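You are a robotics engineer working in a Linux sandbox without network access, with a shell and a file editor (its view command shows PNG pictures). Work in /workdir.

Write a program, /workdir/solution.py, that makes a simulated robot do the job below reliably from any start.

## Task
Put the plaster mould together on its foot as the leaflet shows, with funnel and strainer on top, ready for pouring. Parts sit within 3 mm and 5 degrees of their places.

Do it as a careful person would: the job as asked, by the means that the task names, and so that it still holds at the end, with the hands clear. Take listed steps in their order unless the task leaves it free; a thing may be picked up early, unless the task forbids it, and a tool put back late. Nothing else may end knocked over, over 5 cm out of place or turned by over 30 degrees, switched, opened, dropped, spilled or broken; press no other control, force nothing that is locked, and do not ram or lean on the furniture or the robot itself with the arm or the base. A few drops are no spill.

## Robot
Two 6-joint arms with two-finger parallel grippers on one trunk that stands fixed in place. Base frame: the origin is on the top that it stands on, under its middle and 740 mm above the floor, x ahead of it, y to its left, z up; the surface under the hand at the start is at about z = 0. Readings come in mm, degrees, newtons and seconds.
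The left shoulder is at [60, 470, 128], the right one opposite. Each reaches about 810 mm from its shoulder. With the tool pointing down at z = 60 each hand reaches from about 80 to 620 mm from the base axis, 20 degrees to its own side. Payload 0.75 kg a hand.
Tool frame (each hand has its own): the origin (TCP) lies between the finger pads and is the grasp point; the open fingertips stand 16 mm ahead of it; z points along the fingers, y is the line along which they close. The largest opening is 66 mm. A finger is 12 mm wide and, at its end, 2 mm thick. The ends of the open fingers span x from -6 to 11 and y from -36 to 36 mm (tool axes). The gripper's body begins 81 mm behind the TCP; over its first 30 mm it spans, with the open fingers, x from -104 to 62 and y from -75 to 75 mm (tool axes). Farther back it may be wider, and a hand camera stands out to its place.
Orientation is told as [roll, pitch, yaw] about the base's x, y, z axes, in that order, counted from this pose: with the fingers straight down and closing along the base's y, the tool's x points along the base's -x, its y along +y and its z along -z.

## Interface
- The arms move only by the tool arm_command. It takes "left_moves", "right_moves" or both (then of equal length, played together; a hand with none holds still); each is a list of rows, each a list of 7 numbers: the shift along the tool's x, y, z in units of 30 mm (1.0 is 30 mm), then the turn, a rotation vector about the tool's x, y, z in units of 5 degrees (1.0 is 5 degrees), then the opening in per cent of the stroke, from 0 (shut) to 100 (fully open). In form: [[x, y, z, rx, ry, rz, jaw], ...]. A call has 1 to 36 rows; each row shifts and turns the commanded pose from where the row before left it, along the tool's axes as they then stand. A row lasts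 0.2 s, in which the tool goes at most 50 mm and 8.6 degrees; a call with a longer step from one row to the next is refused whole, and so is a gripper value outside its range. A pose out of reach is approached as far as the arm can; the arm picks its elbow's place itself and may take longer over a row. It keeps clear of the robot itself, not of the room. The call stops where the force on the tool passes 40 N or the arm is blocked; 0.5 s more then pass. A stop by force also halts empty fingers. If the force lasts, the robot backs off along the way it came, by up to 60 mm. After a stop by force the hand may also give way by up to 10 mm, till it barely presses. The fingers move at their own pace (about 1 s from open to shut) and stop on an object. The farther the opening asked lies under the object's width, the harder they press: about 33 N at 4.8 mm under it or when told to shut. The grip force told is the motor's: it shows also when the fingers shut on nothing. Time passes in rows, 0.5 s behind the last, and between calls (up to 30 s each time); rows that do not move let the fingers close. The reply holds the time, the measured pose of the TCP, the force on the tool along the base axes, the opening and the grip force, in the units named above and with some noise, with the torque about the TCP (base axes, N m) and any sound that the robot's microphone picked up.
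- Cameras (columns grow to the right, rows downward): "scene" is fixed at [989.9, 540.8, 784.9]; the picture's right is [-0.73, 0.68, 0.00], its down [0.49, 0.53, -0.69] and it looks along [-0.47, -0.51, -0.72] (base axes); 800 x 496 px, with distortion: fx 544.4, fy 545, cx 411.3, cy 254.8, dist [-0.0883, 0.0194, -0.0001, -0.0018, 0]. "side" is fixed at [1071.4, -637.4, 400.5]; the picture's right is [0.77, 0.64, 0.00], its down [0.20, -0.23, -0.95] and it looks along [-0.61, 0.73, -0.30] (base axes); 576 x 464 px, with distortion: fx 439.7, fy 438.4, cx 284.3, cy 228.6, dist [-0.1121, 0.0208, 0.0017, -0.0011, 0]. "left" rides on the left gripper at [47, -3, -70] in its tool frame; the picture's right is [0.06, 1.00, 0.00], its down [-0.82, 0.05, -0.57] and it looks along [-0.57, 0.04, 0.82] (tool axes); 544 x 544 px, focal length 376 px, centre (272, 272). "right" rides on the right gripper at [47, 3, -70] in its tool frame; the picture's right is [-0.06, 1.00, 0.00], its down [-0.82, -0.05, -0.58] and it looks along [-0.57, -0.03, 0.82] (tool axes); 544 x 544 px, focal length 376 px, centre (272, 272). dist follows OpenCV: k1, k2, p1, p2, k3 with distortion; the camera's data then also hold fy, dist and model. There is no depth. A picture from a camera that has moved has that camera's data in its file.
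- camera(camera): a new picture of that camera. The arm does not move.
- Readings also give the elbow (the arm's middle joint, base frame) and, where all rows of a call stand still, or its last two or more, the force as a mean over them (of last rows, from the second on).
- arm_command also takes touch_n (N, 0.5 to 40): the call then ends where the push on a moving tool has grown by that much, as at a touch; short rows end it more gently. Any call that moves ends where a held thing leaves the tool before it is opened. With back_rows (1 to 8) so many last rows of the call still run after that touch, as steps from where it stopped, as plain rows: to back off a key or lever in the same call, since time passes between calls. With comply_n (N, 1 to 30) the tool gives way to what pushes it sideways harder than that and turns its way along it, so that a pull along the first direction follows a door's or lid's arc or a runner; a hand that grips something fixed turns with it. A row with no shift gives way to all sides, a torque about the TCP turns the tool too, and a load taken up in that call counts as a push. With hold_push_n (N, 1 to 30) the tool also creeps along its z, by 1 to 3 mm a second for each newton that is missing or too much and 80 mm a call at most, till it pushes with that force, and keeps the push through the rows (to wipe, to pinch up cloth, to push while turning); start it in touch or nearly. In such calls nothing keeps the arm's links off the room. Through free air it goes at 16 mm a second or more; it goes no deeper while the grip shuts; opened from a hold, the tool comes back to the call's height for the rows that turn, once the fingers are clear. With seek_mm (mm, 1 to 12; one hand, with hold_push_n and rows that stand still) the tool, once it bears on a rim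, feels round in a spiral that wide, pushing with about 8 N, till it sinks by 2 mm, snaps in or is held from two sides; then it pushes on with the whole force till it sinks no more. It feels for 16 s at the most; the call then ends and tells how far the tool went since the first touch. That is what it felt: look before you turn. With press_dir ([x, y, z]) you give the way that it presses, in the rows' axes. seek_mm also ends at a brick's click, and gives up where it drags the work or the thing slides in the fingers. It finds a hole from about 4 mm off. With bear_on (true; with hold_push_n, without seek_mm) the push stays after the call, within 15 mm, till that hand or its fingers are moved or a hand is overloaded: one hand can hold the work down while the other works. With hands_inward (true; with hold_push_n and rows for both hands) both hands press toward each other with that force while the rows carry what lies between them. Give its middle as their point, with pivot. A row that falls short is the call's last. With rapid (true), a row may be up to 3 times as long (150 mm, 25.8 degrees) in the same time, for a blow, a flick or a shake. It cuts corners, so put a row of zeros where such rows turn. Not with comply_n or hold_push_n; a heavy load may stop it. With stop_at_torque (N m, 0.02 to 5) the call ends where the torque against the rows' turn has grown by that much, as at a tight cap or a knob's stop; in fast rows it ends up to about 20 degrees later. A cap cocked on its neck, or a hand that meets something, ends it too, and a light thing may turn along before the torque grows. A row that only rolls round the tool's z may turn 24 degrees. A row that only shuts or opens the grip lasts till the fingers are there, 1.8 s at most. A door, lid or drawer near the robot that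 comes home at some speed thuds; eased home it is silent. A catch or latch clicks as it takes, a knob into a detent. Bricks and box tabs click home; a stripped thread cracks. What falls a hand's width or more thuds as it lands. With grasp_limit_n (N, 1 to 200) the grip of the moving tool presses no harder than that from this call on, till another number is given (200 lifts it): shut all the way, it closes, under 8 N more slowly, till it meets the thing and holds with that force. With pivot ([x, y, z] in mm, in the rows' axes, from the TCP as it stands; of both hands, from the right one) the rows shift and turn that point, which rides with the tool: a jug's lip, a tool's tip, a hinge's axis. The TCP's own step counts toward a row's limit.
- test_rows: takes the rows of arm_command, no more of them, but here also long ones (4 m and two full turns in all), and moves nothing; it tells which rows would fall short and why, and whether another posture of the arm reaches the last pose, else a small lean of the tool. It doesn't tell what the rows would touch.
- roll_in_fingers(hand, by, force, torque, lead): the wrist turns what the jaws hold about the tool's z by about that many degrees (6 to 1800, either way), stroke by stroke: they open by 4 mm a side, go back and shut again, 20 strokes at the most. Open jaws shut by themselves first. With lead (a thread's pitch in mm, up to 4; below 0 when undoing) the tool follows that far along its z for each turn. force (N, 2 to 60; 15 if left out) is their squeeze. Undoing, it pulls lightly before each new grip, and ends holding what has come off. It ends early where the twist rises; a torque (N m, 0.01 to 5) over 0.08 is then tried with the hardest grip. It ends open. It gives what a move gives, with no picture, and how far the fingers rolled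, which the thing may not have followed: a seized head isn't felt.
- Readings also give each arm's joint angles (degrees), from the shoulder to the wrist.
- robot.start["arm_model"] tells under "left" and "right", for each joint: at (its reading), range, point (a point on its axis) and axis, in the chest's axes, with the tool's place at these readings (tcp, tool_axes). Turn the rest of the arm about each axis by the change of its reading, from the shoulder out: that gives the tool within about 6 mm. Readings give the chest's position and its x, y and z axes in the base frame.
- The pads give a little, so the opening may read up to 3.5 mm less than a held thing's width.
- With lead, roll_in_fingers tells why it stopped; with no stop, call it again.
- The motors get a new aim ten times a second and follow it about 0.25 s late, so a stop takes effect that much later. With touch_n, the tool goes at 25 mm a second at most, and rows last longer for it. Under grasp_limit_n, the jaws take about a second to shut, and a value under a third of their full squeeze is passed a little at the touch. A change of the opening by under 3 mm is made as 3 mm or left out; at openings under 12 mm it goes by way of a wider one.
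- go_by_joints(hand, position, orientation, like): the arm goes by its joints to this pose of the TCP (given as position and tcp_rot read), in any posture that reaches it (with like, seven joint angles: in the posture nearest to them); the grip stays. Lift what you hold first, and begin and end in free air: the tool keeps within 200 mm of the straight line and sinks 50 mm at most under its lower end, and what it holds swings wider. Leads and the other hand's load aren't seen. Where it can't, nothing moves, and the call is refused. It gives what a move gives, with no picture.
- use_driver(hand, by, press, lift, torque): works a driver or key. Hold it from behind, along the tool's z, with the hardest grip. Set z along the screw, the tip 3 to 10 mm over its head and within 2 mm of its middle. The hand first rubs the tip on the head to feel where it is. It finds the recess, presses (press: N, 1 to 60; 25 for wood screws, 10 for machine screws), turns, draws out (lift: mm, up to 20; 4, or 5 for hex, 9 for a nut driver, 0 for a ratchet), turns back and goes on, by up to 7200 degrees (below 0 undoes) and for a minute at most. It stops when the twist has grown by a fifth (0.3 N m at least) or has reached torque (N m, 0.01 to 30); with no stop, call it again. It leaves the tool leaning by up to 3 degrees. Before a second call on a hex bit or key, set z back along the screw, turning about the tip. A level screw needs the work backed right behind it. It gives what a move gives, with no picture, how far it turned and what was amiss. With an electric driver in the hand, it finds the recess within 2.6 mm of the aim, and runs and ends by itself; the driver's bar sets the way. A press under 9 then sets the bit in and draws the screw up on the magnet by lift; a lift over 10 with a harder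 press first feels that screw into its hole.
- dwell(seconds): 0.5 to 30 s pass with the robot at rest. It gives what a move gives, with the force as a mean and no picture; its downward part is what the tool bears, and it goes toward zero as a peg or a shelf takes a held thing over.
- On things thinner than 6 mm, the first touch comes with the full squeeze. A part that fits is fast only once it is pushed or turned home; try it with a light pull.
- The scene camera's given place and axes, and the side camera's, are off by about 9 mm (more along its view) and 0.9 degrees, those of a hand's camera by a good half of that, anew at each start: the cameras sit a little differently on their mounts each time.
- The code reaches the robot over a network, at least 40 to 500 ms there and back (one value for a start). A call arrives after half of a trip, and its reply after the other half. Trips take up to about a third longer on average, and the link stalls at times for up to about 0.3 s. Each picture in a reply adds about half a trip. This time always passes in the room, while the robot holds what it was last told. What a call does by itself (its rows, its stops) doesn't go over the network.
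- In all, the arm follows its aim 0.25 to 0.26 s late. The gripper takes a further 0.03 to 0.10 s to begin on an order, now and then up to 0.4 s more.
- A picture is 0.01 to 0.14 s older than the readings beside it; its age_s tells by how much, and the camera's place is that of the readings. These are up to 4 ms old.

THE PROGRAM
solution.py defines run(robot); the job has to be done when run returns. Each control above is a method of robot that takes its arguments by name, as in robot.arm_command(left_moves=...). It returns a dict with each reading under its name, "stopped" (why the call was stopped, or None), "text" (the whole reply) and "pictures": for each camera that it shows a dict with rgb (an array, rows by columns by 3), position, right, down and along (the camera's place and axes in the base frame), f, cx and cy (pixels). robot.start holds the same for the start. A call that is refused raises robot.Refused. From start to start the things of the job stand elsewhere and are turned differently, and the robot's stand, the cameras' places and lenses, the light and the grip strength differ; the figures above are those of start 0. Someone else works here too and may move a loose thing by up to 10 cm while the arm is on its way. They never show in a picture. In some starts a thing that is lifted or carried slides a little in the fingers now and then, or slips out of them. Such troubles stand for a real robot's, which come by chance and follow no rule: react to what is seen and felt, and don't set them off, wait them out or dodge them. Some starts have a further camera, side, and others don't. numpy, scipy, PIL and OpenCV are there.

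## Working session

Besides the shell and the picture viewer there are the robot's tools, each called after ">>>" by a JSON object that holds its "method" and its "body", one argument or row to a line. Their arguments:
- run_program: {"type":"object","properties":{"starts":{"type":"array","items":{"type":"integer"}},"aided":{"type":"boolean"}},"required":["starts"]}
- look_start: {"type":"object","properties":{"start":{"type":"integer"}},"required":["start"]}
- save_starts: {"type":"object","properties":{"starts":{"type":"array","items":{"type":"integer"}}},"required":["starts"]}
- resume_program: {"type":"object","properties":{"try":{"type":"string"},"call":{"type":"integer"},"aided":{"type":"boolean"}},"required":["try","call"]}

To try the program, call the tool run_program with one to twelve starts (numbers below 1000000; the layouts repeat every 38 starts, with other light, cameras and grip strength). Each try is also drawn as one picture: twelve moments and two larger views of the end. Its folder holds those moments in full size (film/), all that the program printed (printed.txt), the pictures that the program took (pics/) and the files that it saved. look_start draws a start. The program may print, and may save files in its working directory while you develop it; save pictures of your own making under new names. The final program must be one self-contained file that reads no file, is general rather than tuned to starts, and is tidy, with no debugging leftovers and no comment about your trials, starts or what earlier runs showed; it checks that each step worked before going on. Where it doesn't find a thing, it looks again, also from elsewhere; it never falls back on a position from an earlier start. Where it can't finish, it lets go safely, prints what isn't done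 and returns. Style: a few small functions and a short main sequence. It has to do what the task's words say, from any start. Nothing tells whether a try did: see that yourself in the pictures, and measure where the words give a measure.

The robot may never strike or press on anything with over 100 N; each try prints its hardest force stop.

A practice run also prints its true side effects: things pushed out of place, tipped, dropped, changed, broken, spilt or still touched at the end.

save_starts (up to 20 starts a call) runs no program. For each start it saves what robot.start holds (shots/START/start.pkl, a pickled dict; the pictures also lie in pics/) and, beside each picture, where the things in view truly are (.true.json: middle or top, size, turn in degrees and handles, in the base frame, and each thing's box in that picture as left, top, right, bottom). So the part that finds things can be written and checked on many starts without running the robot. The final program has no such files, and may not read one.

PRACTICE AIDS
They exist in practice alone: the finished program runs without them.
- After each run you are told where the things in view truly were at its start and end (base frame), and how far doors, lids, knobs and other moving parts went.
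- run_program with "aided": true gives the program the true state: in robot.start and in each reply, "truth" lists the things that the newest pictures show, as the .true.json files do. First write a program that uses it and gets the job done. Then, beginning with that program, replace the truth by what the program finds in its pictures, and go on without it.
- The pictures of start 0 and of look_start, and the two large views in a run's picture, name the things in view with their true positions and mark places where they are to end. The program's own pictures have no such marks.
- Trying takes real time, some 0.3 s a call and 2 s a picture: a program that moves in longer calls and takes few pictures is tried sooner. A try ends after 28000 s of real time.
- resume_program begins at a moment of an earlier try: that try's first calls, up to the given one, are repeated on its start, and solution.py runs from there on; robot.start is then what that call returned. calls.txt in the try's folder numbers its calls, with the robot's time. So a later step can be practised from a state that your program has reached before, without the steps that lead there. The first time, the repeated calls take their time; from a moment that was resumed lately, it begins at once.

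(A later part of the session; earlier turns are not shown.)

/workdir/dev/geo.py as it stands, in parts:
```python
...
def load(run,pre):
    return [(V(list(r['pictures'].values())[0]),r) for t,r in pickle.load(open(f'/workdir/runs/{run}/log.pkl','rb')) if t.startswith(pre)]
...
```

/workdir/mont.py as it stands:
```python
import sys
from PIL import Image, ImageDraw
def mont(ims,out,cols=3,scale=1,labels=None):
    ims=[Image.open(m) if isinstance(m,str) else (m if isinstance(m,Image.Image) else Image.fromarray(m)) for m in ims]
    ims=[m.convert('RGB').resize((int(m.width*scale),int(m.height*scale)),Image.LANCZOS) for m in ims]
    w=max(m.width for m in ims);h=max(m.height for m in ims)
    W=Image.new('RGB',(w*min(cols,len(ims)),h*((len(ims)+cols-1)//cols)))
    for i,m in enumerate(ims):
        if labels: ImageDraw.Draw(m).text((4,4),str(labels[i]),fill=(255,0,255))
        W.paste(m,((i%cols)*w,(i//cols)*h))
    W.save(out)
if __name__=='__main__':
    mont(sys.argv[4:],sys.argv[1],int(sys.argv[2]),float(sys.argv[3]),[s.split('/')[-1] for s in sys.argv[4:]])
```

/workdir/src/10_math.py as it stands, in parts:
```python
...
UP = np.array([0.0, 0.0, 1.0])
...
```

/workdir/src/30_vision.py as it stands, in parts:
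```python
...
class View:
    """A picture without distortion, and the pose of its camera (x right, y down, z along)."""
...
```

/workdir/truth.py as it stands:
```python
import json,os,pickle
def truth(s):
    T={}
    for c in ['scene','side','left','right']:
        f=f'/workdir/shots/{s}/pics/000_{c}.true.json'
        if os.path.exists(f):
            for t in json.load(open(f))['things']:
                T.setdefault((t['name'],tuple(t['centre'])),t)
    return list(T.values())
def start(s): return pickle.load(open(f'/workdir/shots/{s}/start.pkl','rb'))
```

>>> {"method": "run_program", "body": {
  "starts": [42,54,57,69,72,74,39,45,47,50,61,71],
  "aided": true
}}

```text
start 42: the program ran to its end; ended at 47 s after 17 calls; force stops 0; side effects: none; picture: runs/010_start42/film.png
truly, at the start (base frame, mm): mould foot middle [470.0, -10.0, 15.0], turned 90.0 degrees; mould wall middle [591.0, -352.0, 55.0], turned 105.0 degrees; mould wall middle [497.0, -249.0, 55.0], turned -170.0 degrees; mould wall middle [394.0, -347.0, 55.0], turned 50.0 degrees; mould hoop middle [613.0, 382.0, 19.0], turned 90.0 degrees; pouring collar middle [510.0, 350.0, 25.0], turned 90.0 degrees; slip funnel middle [460.0, 225.0, 42.0], turned 180.0 degrees; slip strainer middle [353.0, 412.0, 18.0], turned 64.0 degrees; mould leaflet middle [161.0, 12.0, 133.0], turned 91.0 degrees; mould fittings board middle [495.0, 280.0, 5.0], turned 90.0 degrees; mould wall board middle [495.0, -300.0, 5.0], turned 90.0 degrees
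truly, at the end (base frame, mm): mould foot middle [470.0, -10.0, 15.0], turned 90.0 degrees; mould wall middle [591.0, -352.0, 55.0], turned 105.0 degrees; mould wall middle [497.0, -249.0, 55.0], turned -170.0 degrees; mould wall middle [394.0, -347.0, 55.0], turned 50.0 degrees; mould hoop middle [613.0, 382.0, 19.0], turned 90.0 degrees; pouring collar middle [510.0, 350.0, 25.0], turned 90.0 degrees; slip funnel middle [460.0, 225.0, 42.0], turned 180.0 degrees; slip strainer middle [353.0, 412.0, 18.0], turned 64.0 degrees; mould wall board middle [495.0, -300.0, 5.0], turned 90.0 degrees; mould fittings board middle [495.0, 280.0, 5.0], turned 90.0 degrees

start 54: the program ran to its end; ended at 51 s after 17 calls; force stops 0; side effects: none; picture: runs/010_start54/film.png
truly, at the start (base frame, mm): mould foot middle [470.0, -10.0, 15.0], turned 90.0 degrees; mould wall middle [558.0, -479.0, 21.0], turned 159.0 degrees; mould wall middle [497.0, -249.0, 55.0], turned -170.0 degrees; mould wall middle [394.0, -347.0, 55.0], turned 50.0 degrees; mould hoop middle [590.0, 245.0, 19.0], turned 100.0 degrees; pouring collar middle [510.0, 350.0, 25.0], turned 90.0 degrees; slip funnel middle [460.0, 225.0, 42.0], turned 180.0 degrees; slip strainer middle [384.0, 372.0, 21.0], turned 65.0 degrees; mould leaflet middle [173.0, -4.0, 133.0], turned 90.0 degrees; mould fittings board middle [495.0, 280.0, 5.0], turned 90.0 degrees; mould wall board middle [495.0, -300.0, 5.0], turned 90.0 degrees
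truly, at the end (base frame, mm): mould foot middle [470.0, -10.0, 15.0], turned 90.0 degrees; mould wall middle [558.0, -479.0, 21.0], turned 159.0 degrees; mould wall middle [497.0, -249.0, 55.0], turned -170.0 degrees; mould wall middle [394.0, -347.0, 55.0], turned 50.0 degrees; mould hoop middle [590.0, 245.0, 19.0], turned 100.0 degrees; pouring collar middle [510.0, 350.0, 25.0], turned 90.0 degrees; slip funnel middle [460.0, 225.0, 42.0], turned 180.0 degrees; slip strainer middle [384.0, 372.0, 21.0], turned 65.0 degrees; mould wall board middle [495.0, -300.0, 5.0], turned 90.0 degrees; mould fittings board middle [495.0, 280.0, 5.0], turned 90.0 degrees

start 57: the program ran to its end; ended at 48 s after 17 calls; force stops 0; side effects: none; picture: runs/010_start57/film.png
truly, at the start (base frame, mm): mould foot middle [473.0, -13.0, 15.0], turned 91.0 degrees; mould wall middle [576.0, -484.0, 20.0], turned 24.0 degrees; mould wall middle [497.0, -249.0, 55.0], turned -170.0 degrees; mould wall middle [394.0, -347.0, 55.0], turned 50.0 degrees; mould hoop middle [619.0, 355.0, 19.0], turned 82.0 degrees; pouring collar middle [510.0, 350.0, 25.0], turned 90.0 degrees; slip funnel middle [460.0, 225.0, 42.0], turned 180.0 degrees; slip strainer middle [404.0, 365.0, 21.0], turned 93.0 degrees; mould leaflet middle [169.0, 16.0, 133.0], turned 92.0 degrees; mould wall board middle [495.0, -300.0, 5.0], turned 90.0 degrees; mould fittings board middle [495.0, 280.0, 5.0], turned 90.0 degrees
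truly, at the end (base frame, mm): mould foot middle [473.0, -13.0, 15.0], turned 91.0 degrees; mould wall middle [576.0, -484.0, 20.0], turned 24.0 degrees; mould wall middle [497.0, -249.0, 55.0], turned -170.0 degrees; mould wall middle [394.0, -347.0, 55.0], turned 50.0 degrees; mould hoop middle [619.0, 355.0, 19.0], turned 82.0 degrees; pouring collar middle [510.0, 350.0, 25.0], turned 90.0 degrees; slip funnel middle [460.0, 225.0, 42.0], turned 180.0 degrees; slip strainer middle [404.0, 365.0, 21.0], turned 93.0 degrees; mould wall board middle [495.0, -300.0, 5.0], turned 90.0 degrees; mould fittings board middle [495.0, 280.0, 5.0], turned 90.0 degrees

start 69: the program ran to its end; ended at 52 s after 17 calls; force stops 0; side effects: none; picture: runs/010_start69/film.png
truly, at the start (base frame, mm): mould foot middle [470.0, -10.0, 15.0], turned 90.0 degrees; mould wall middle [567.0, -483.0, 20.0], turned 1.0 degrees; mould wall middle [497.0, -249.0, 55.0], turned -170.0 degrees; mould wall middle [394.0, -347.0, 55.0], turned 50.0 degrees; mould hoop middle [590.0, 245.0, 19.0], turned 100.0 degrees; pouring collar middle [510.0, 350.0, 25.0], turned 90.0 degrees; slip funnel middle [460.0, 225.0, 42.0], turned 180.0 degrees; slip strainer middle [314.0, 394.0, 16.0], turned 71.0 degrees; mould leaflet middle [190.0, -10.0, 133.0], turned 90.0 degrees; mould fittings board middle [495.0, 280.0, 5.0], turned 90.0 degrees; mould wall board middle [495.0, -300.0, 5.0], turned 90.0 degrees
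truly, at the end (base frame, mm): mould foot middle [470.0, -10.0, 15.0], turned 90.0 degrees; mould wall middle [567.0, -483.0, 20.0], turned 1.0 degrees; mould wall middle [497.0, -249.0, 55.0], turned -170.0 degrees; mould wall middle [394.0, -347.0, 55.0], turned 50.0 degrees; mould hoop middle [590.0, 245.0, 19.0], turned 100.0 degrees; pouring collar middle [510.0, 350.0, 25.0], turned 90.0 degrees; slip funnel middle [460.0, 225.0, 42.0], turned 180.0 degrees; slip strainer middle [314.0, 394.0, 16.0], turned 71.0 degrees; mould fittings board middle [495.0, 280.0, 5.0], turned 90.0 degrees; mould wall board middle [495.0, -300.0, 5.0], turned 90.0 degrees

start 72: the program ran to its end; ended at 51 s after 17 calls; force stops 0; side effects: none; picture: runs/010_start72/film.png
truly, at the start (base frame, mm): mould foot middle [470.0, 40.0, 15.0], turned 90.0 degrees; mould wall middle [544.0, -427.0, 20.0], turned -31.0 degrees; mould wall middle [497.0, -199.0, 55.0], turned -170.0 degrees; mould wall middle [394.0, -297.0, 55.0], turned 50.0 degrees; mould hoop middle [590.0, 295.0, 19.0], turned 100.0 degrees; pouring collar middle [510.0, 400.0, 25.0], turned 90.0 degrees; slip funnel middle [460.0, 275.0, 42.0], turned 180.0 degrees; slip strainer middle [370.0, 452.0, 21.0], turned 48.0 degrees; mould leaflet middle [190.0, 40.0, 133.0], turned 90.0 degrees; mould wall board middle [495.0, -250.0, 5.0], turned 90.0 degrees; mould fittings board middle [495.0, 330.0, 5.0], turned 90.0 degrees
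truly, at the end (base frame, mm): mould foot middle [470.0, 40.0, 15.0], turned 90.0 degrees; mould wall middle [544.0, -427.0, 20.0], turned -31.0 degrees; mould wall middle [497.0, -199.0, 55.0], turned -170.0 degrees; mould wall middle [394.0, -297.0, 55.0], turned 50.0 degrees; mould hoop middle [590.0, 295.0, 19.0], turned 100.0 degrees; pouring collar middle [510.0, 400.0, 25.0], turned 90.0 degrees; slip funnel middle [460.0, 275.0, 42.0], turned 180.0 degrees; slip strainer middle [370.0, 452.0, 21.0], turned 48.0 degrees; mould fittings board middle [495.0, 330.0, 5.0], turned 90.0 degrees; mould wall board middle [495.0, -250.0, 5.0], turned 90.0 degrees

start 74: the program ran to its end; ended at 53 s after 17 calls; force stops 0; side effects: none; picture: runs/010_start74/film.png
truly, at the start (base frame, mm): mould foot middle [470.0, 40.0, 15.0], turned 90.0 degrees; mould wall middle [505.0, -348.0, 55.0], turned 155.0 degrees; mould wall middle [497.0, -199.0, 55.0], turned -170.0 degrees; mould wall middle [394.0, -297.0, 55.0], turned 50.0 degrees; mould hoop middle [632.0, 379.0, 19.0], turned 71.0 degrees; pouring collar middle [510.0, 400.0, 25.0], turned 90.0 degrees; slip funnel middle [460.0, 275.0, 42.0], turned 180.0 degrees; slip strainer middle [336.0, 461.0, 17.0], turned 149.0 degrees; mould leaflet middle [172.0, 58.0, 133.0], turned 87.0 degrees; mould wall board middle [495.0, -250.0, 5.0], turned 90.0 degrees; mould fittings board middle [495.0, 330.0, 5.0], turned 90.0 degrees
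truly, at the end (base frame, mm): mould foot middle [470.0, 40.0, 15.0], turned 90.0 degrees; mould wall middle [505.0, -348.0, 55.0], turned 155.0 degrees; mould wall middle [497.0, -199.0, 55.0], turned -170.0 degrees; mould wall middle [394.0, -297.0, 55.0], turned 50.0 degrees; mould hoop middle [632.0, 379.0, 19.0], turned 71.0 degrees; pouring collar middle [510.0, 400.0, 25.0], turned 90.0 degrees; slip funnel middle [460.0, 275.0, 42.0], turned 180.0 degrees; slip strainer middle [336.0, 461.0, 17.0], turned 149.0 degrees; mould fittings board middle [495.0, 330.0, 5.0], turned 90.0 degrees; mould wall board middle [495.0, -250.0, 5.0], turned 90.0 degrees

start 39: the program ran to its end; ended at 49 s after 17 calls; force stops 0; side effects: none; picture: runs/010_start39/film.png
truly, at the start (base frame, mm): mould foot middle [470.0, 90.0, 15.0], turned 90.0 degrees; mould wall middle [520.0, -300.0, 55.0], turned 70.0 degrees; mould wall middle [497.0, -149.0, 55.0], turned -170.0 degrees; mould wall middle [394.0, -247.0, 55.0], turned 50.0 degrees; mould hoop middle [590.0, 345.0, 19.0], turned 100.0 degrees; pouring collar middle [510.0, 450.0, 25.0], turned 90.0 degrees; slip funnel middle [460.0, 325.0, 42.0], turned 180.0 degrees; slip strainer middle [328.0, 452.0, 19.0], turned 111.0 degrees; mould leaflet middle [170.0, 103.0, 133.0], turned 91.0 degrees; mould wall board middle [495.0, -200.0, 5.0], turned 90.0 degrees; mould fittings board middle [495.0, 380.0, 5.0], turned 90.0 degrees
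truly, at the end (base frame, mm): mould foot middle [470.0, 90.0, 15.0], turned 90.0 degrees; mould wall middle [520.0, -300.0, 55.0], turned 70.0 degrees; mould wall middle [497.0, -149.0, 55.0], turned -170.0 degrees; mould wall middle [394.0, -247.0, 55.0], turned 50.0 degrees; mould hoop middle [590.0, 345.0, 19.0], turned 100.0 degrees; pouring collar middle [510.0, 450.0, 25.0], turned 90.0 degrees; slip funnel middle [460.0, 325.0, 42.0], turned 180.0 degrees; slip strainer middle [328.0, 452.0, 19.0], turned 111.0 degrees; mould fittings board middle [495.0, 380.0, 5.0], turned 90.0 degrees; mould wall board middle [495.0, -200.0, 5.0], turned 90.0 degrees

start 45: the program ran to its end; ended at 53 s after 17 calls; force stops 0; side effects: none; picture: runs/010_start45/film.png
truly, at the start (base frame, mm): mould foot middle [470.0, -10.0, 15.0], turned 90.0 degrees; mould wall middle [518.0, -381.0, 55.0], turned -157.0 degrees; mould wall middle [497.0, -249.0, 55.0], turned -170.0 degrees; mould wall middle [394.0, -347.0, 55.0], turned 50.0 degrees; mould hoop middle [590.0, 245.0, 19.0], turned 100.0 degrees; pouring collar middle [510.0, 350.0, 25.0], turned 90.0 degrees; slip funnel middle [460.0, 225.0, 42.0], turned 180.0 degrees; slip strainer middle [360.0, 423.0, 15.0], turned 92.0 degrees; mould leaflet middle [163.0, 6.0, 133.0], turned 91.0 degrees; mould fittings board middle [495.0, 280.0, 5.0], turned 90.0 degrees; mould wall board middle [495.0, -300.0, 5.0], turned 90.0 degrees
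truly, at the end (base frame, mm): mould foot middle [470.0, -10.0, 15.0], turned 90.0 degrees; mould wall middle [518.0, -381.0, 55.0], turned -157.0 degrees; mould wall middle [497.0, -249.0, 55.0], turned -170.0 degrees; mould wall middle [394.0, -347.0, 55.0], turned 50.0 degrees; mould hoop middle [590.0, 245.0, 19.0], turned 100.0 degrees; pouring collar middle [510.0, 350.0, 25.0], turned 90.0 degrees; slip funnel middle [460.0, 225.0, 42.0], turned 180.0 degrees; slip strainer middle [360.0, 423.0, 15.0], turned 92.0 degrees; mould wall board middle [495.0, -300.0, 5.0], turned 90.0 degrees; mould fittings board middle [495.0, 280.0, 5.0], turned 90.0 degrees

start 47: the program ran to its end; ended at 53 s after 17 calls; force stops 0; side effects: none; picture: runs/010_start47/film.png
truly, at the start (base frame, mm): mould foot middle [470.0, -10.0, 15.0], turned 90.0 degrees; mould wall middle [519.0, -390.0, 55.0], turned -102.0 degrees; mould wall middle [497.0, -249.0, 55.0], turned -170.0 degrees; mould wall middle [394.0, -347.0, 55.0], turned 50.0 degrees; mould hoop middle [591.0, 247.0, 19.0], turned 101.0 degrees; pouring collar middle [510.0, 351.0, 25.0], turned 91.0 degrees; slip funnel middle [461.0, 226.0, 42.0], turned -179.0 degrees; slip strainer middle [340.0, 358.0, 21.0], turned -98.0 degrees; mould leaflet middle [170.0, -6.0, 133.0], turned 88.0 degrees; mould fittings board middle [495.0, 281.0, 5.0], turned 91.0 degrees; mould wall board middle [495.0, -300.0, 5.0], turned 90.0 degrees
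truly, at the end (base frame, mm): mould foot middle [470.0, -10.0, 15.0], turned 90.0 degrees; mould wall middle [519.0, -390.0, 55.0], turned -102.0 degrees; mould wall middle [497.0, -249.0, 55.0], turned -170.0 degrees; mould wall middle [394.0, -347.0, 55.0], turned 50.0 degrees; mould hoop middle [591.0, 247.0, 19.0], turned 101.0 degrees; pouring collar middle [510.0, 351.0, 25.0], turned 91.0 degrees; slip funnel middle [461.0, 226.0, 42.0], turned -179.0 degrees; slip strainer middle [340.0, 358.0, 21.0], turned -98.0 degrees; mould wall board middle [495.0, -300.0, 5.0], turned 90.0 degrees; mould fittings board middle [495.0, 281.0, 5.0], turned 91.0 degrees

start 50: the program ran to its end; ended at 49 s after 17 calls; force stops 0; side effects: none; picture: runs/010_start50/film.png
truly, at the start (base frame, mm): mould foot middle [470.0, -10.0, 15.0], turned 90.0 degrees; mould wall middle [560.0, -392.0, 55.0], turned 163.0 degrees; mould wall middle [497.0, -249.0, 55.0], turned -170.0 degrees; mould wall middle [394.0, -347.0, 55.0], turned 50.0 degrees; mould hoop middle [590.0, 245.0, 19.0], turned 100.0 degrees; pouring collar middle [510.0, 350.0, 25.0], turned 90.0 degrees; slip funnel middle [460.0, 225.0, 42.0], turned 180.0 degrees; slip strainer middle [354.0, 315.0, 21.0], turned 97.0 degrees; mould leaflet middle [190.0, -10.0, 133.0], turned 90.0 degrees; mould fittings board middle [495.0, 280.0, 5.0], turned 90.0 degrees; mould wall board middle [495.0, -300.0, 5.0], turned 90.0 degrees
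truly, at the end (base frame, mm): mould foot middle [470.0, -10.0, 15.0], turned 90.0 degrees; mould wall middle [560.0, -392.0, 55.0], turned 163.0 degrees; mould wall middle [497.0, -249.0, 55.0], turned -170.0 degrees; mould wall middle [394.0, -347.0, 55.0], turned 50.0 degrees; mould hoop middle [590.0, 245.0, 19.0], turned 100.0 degrees; pouring collar middle [510.0, 350.0, 25.0], turned 90.0 degrees; slip funnel middle [460.0, 225.0, 42.0], turned 180.0 degrees; slip strainer middle [354.0, 315.0, 21.0], turned 97.0 degrees; mould fittings board middle [495.0, 280.0, 5.0], turned 90.0 degrees; mould wall board middle [495.0, -300.0, 5.0], turned 90.0 degrees

start 61: the program ran to its end; ended at 49 s after 17 calls; force stops 0; side effects: none; picture: runs/010_start61/film.png
truly, at the start (base frame, mm): mould foot middle [470.0, -10.0, 15.0], turned 90.0 degrees; mould wall middle [548.0, -410.0, 55.0], turned -137.0 degrees; mould wall middle [497.0, -249.0, 55.0], turned -170.0 degrees; mould wall middle [394.0, -347.0, 55.0], turned 50.0 degrees; mould hoop middle [635.0, 313.0, 19.0], turned 4.0 degrees; pouring collar middle [510.0, 350.0, 25.0], turned 90.0 degrees; slip funnel middle [460.0, 225.0, 42.0], turned 180.0 degrees; slip strainer middle [336.0, 377.0, 21.0], turned -158.0 degrees; mould leaflet middle [184.0, -5.0, 133.0], turned 91.0 degrees; mould fittings board middle [495.0, 280.0, 5.0], turned 90.0 degrees; mould wall board middle [495.0, -300.0, 5.0], turned 90.0 degrees
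truly, at the end (base frame, mm): mould foot middle [470.0, -10.0, 15.0], turned 90.0 degrees; mould wall middle [548.0, -410.0, 55.0], turned -137.0 degrees; mould wall middle [497.0, -249.0, 55.0], turned -170.0 degrees; mould wall middle [394.0, -347.0, 55.0], turned 50.0 degrees; mould hoop middle [635.0, 313.0, 19.0], turned 4.0 degrees; pouring collar middle [510.0, 350.0, 25.0], turned 90.0 degrees; slip funnel middle [460.0, 225.0, 42.0], turned 180.0 degrees; slip strainer middle [336.0, 377.0, 21.0], turned -158.0 degrees; mould wall board middle [495.0, -300.0, 5.0], turned 90.0 degrees; mould fittings board middle [495.0, 280.0, 5.0], turned 90.0 degrees

start 71: the program ran to its end; ended at 51 s after 17 calls; force stops 0; side effects: none; picture: runs/010_start71/film.png
truly, at the start (base frame, mm): mould foot middle [470.0, -10.0, 15.0], turned 90.0 degrees; mould wall middle [538.0, -394.0, 55.0], turned -155.0 degrees; mould wall middle [497.0, -249.0, 55.0], turned -170.0 degrees; mould wall middle [394.0, -347.0, 55.0], turned 50.0 degrees; mould hoop middle [597.0, 252.0, 19.0], turned 101.0 degrees; pouring collar middle [515.0, 356.0, 25.0], turned 91.0 degrees; slip funnel middle [467.0, 230.0, 42.0], turned -179.0 degrees; slip strainer middle [368.0, 399.0, 21.0], turned -117.0 degrees; mould leaflet middle [177.0, -9.0, 133.0], turned 91.0 degrees; mould fittings board middle [501.0, 285.0, 5.0], turned 91.0 degrees; mould wall board middle [495.0, -300.0, 5.0], turned 90.0 degrees
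truly, at the end (base frame, mm): mould foot middle [470.0, -10.0, 15.0], turned 90.0 degrees; mould wall middle [538.0, -394.0, 55.0], turned -155.0 degrees; mould wall middle [497.0, -249.0, 55.0], turned -170.0 degrees; mould wall middle [394.0, -347.0, 55.0], turned 50.0 degrees; mould hoop middle [597.0, 252.0, 19.0], turned 101.0 degrees; pouring collar middle [515.0, 356.0, 25.0], turned 91.0 degrees; slip funnel middle [467.0, 230.0, 42.0], turned -179.0 degrees; slip strainer middle [368.0, 399.0, 21.0], turned -117.0 degrees; mould fittings board middle [501.0, 285.0, 5.0], turned 91.0 degrees; mould wall board middle [495.0, -300.0, 5.0], turned 90.0 degrees
```

```bash
cd /workdir; ls runs
```

```text
003_start16
004_start0
005_start0
006_start0
007_start16
008_start0
008_start1
008_start2
009_start3
010_start39
010_start42
010_start45
010_start47
010_start50
010_start54
010_start57
010_start61
010_start69
010_start71
010_start72
010_start74
```

```bash
cd /workdir/dev; cat > t5.py <<'E'
from lib import *
ims=[]
for k,s in enumerate([42,54,57,69,72,74,39,45,47,50,61,71]):
    st,L=pickle.load(open(f'../runs/010_start{s}/log.pkl','rb'))
    for i in ((0,3) if k%2==0 else (1,4) if k<8 else (2,5)): ims.append(L[i][1]['pictures'][L[i][0]]['rgb'])
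mont(ims,'../v/a.png',6,0.55)
E
python t5.py
```

```text
(no output)
```

View /workdir/v/a.png

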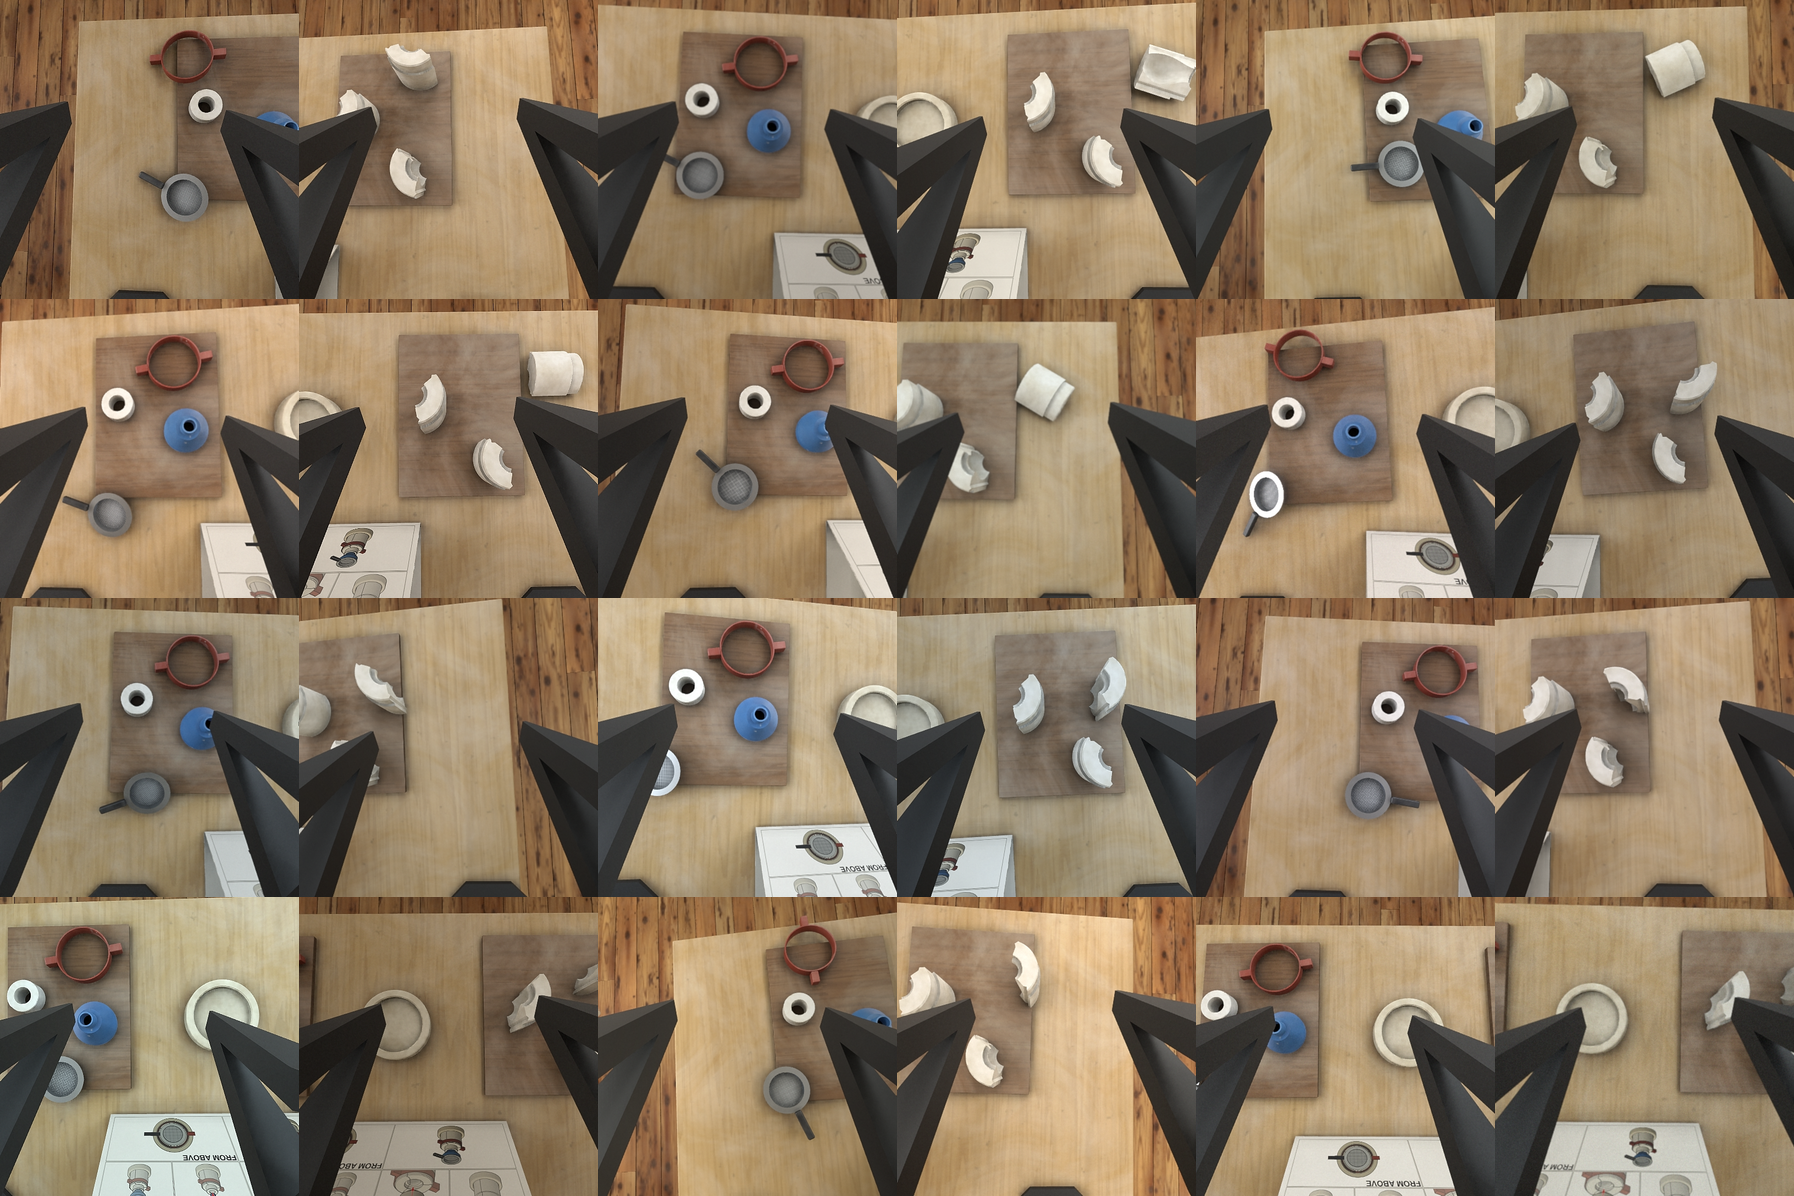

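```bash
cd /workdir
cd dev; cat > t6.py <<'E'
from lib import *
S=[42,54,57,69,72,74,39,45,47,50,61,71];ims=[]
for k,s in enumerate(S):
    st,L=pickle.load(open(f'../runs/010_start{s}/log.pkl','rb'))
    for i in (1,4):
        v=View(L[i][1]['pictures'][L[i][0]])
        lg=np.log(cv2.GaussianBlur(v.smooth,(0,0),1)+5);b=lg[...,2]-lg[...,0];r=lg[...,0]-lg[...,1];g=lg.mean(2)
        m=g>np.percentile(g,50)
        b0,r0,g0=np.median(b[m]),np.median(r[m]),np.median(g[m])
        im=np.zeros((544,544,3),np.uint8)
        for t,c in((.1,(60,60,60)),(.16,(120,120,120)),(.24,(255,255,255)),(.42,(0,255,255)),(.85,(0,0,255))): im[b-b0>t]=c
        im[(g-g0<-.7)&(b-b0>.1)]//=3
        for t,c in((.2,(90,0,0)),(.3,(255,0,0))): im[r-r0>t]=c
        ims.append(im)
mont(ims,'../v/a.png',6,0.5)
E
python t6.py
```

```text
(no output)
```

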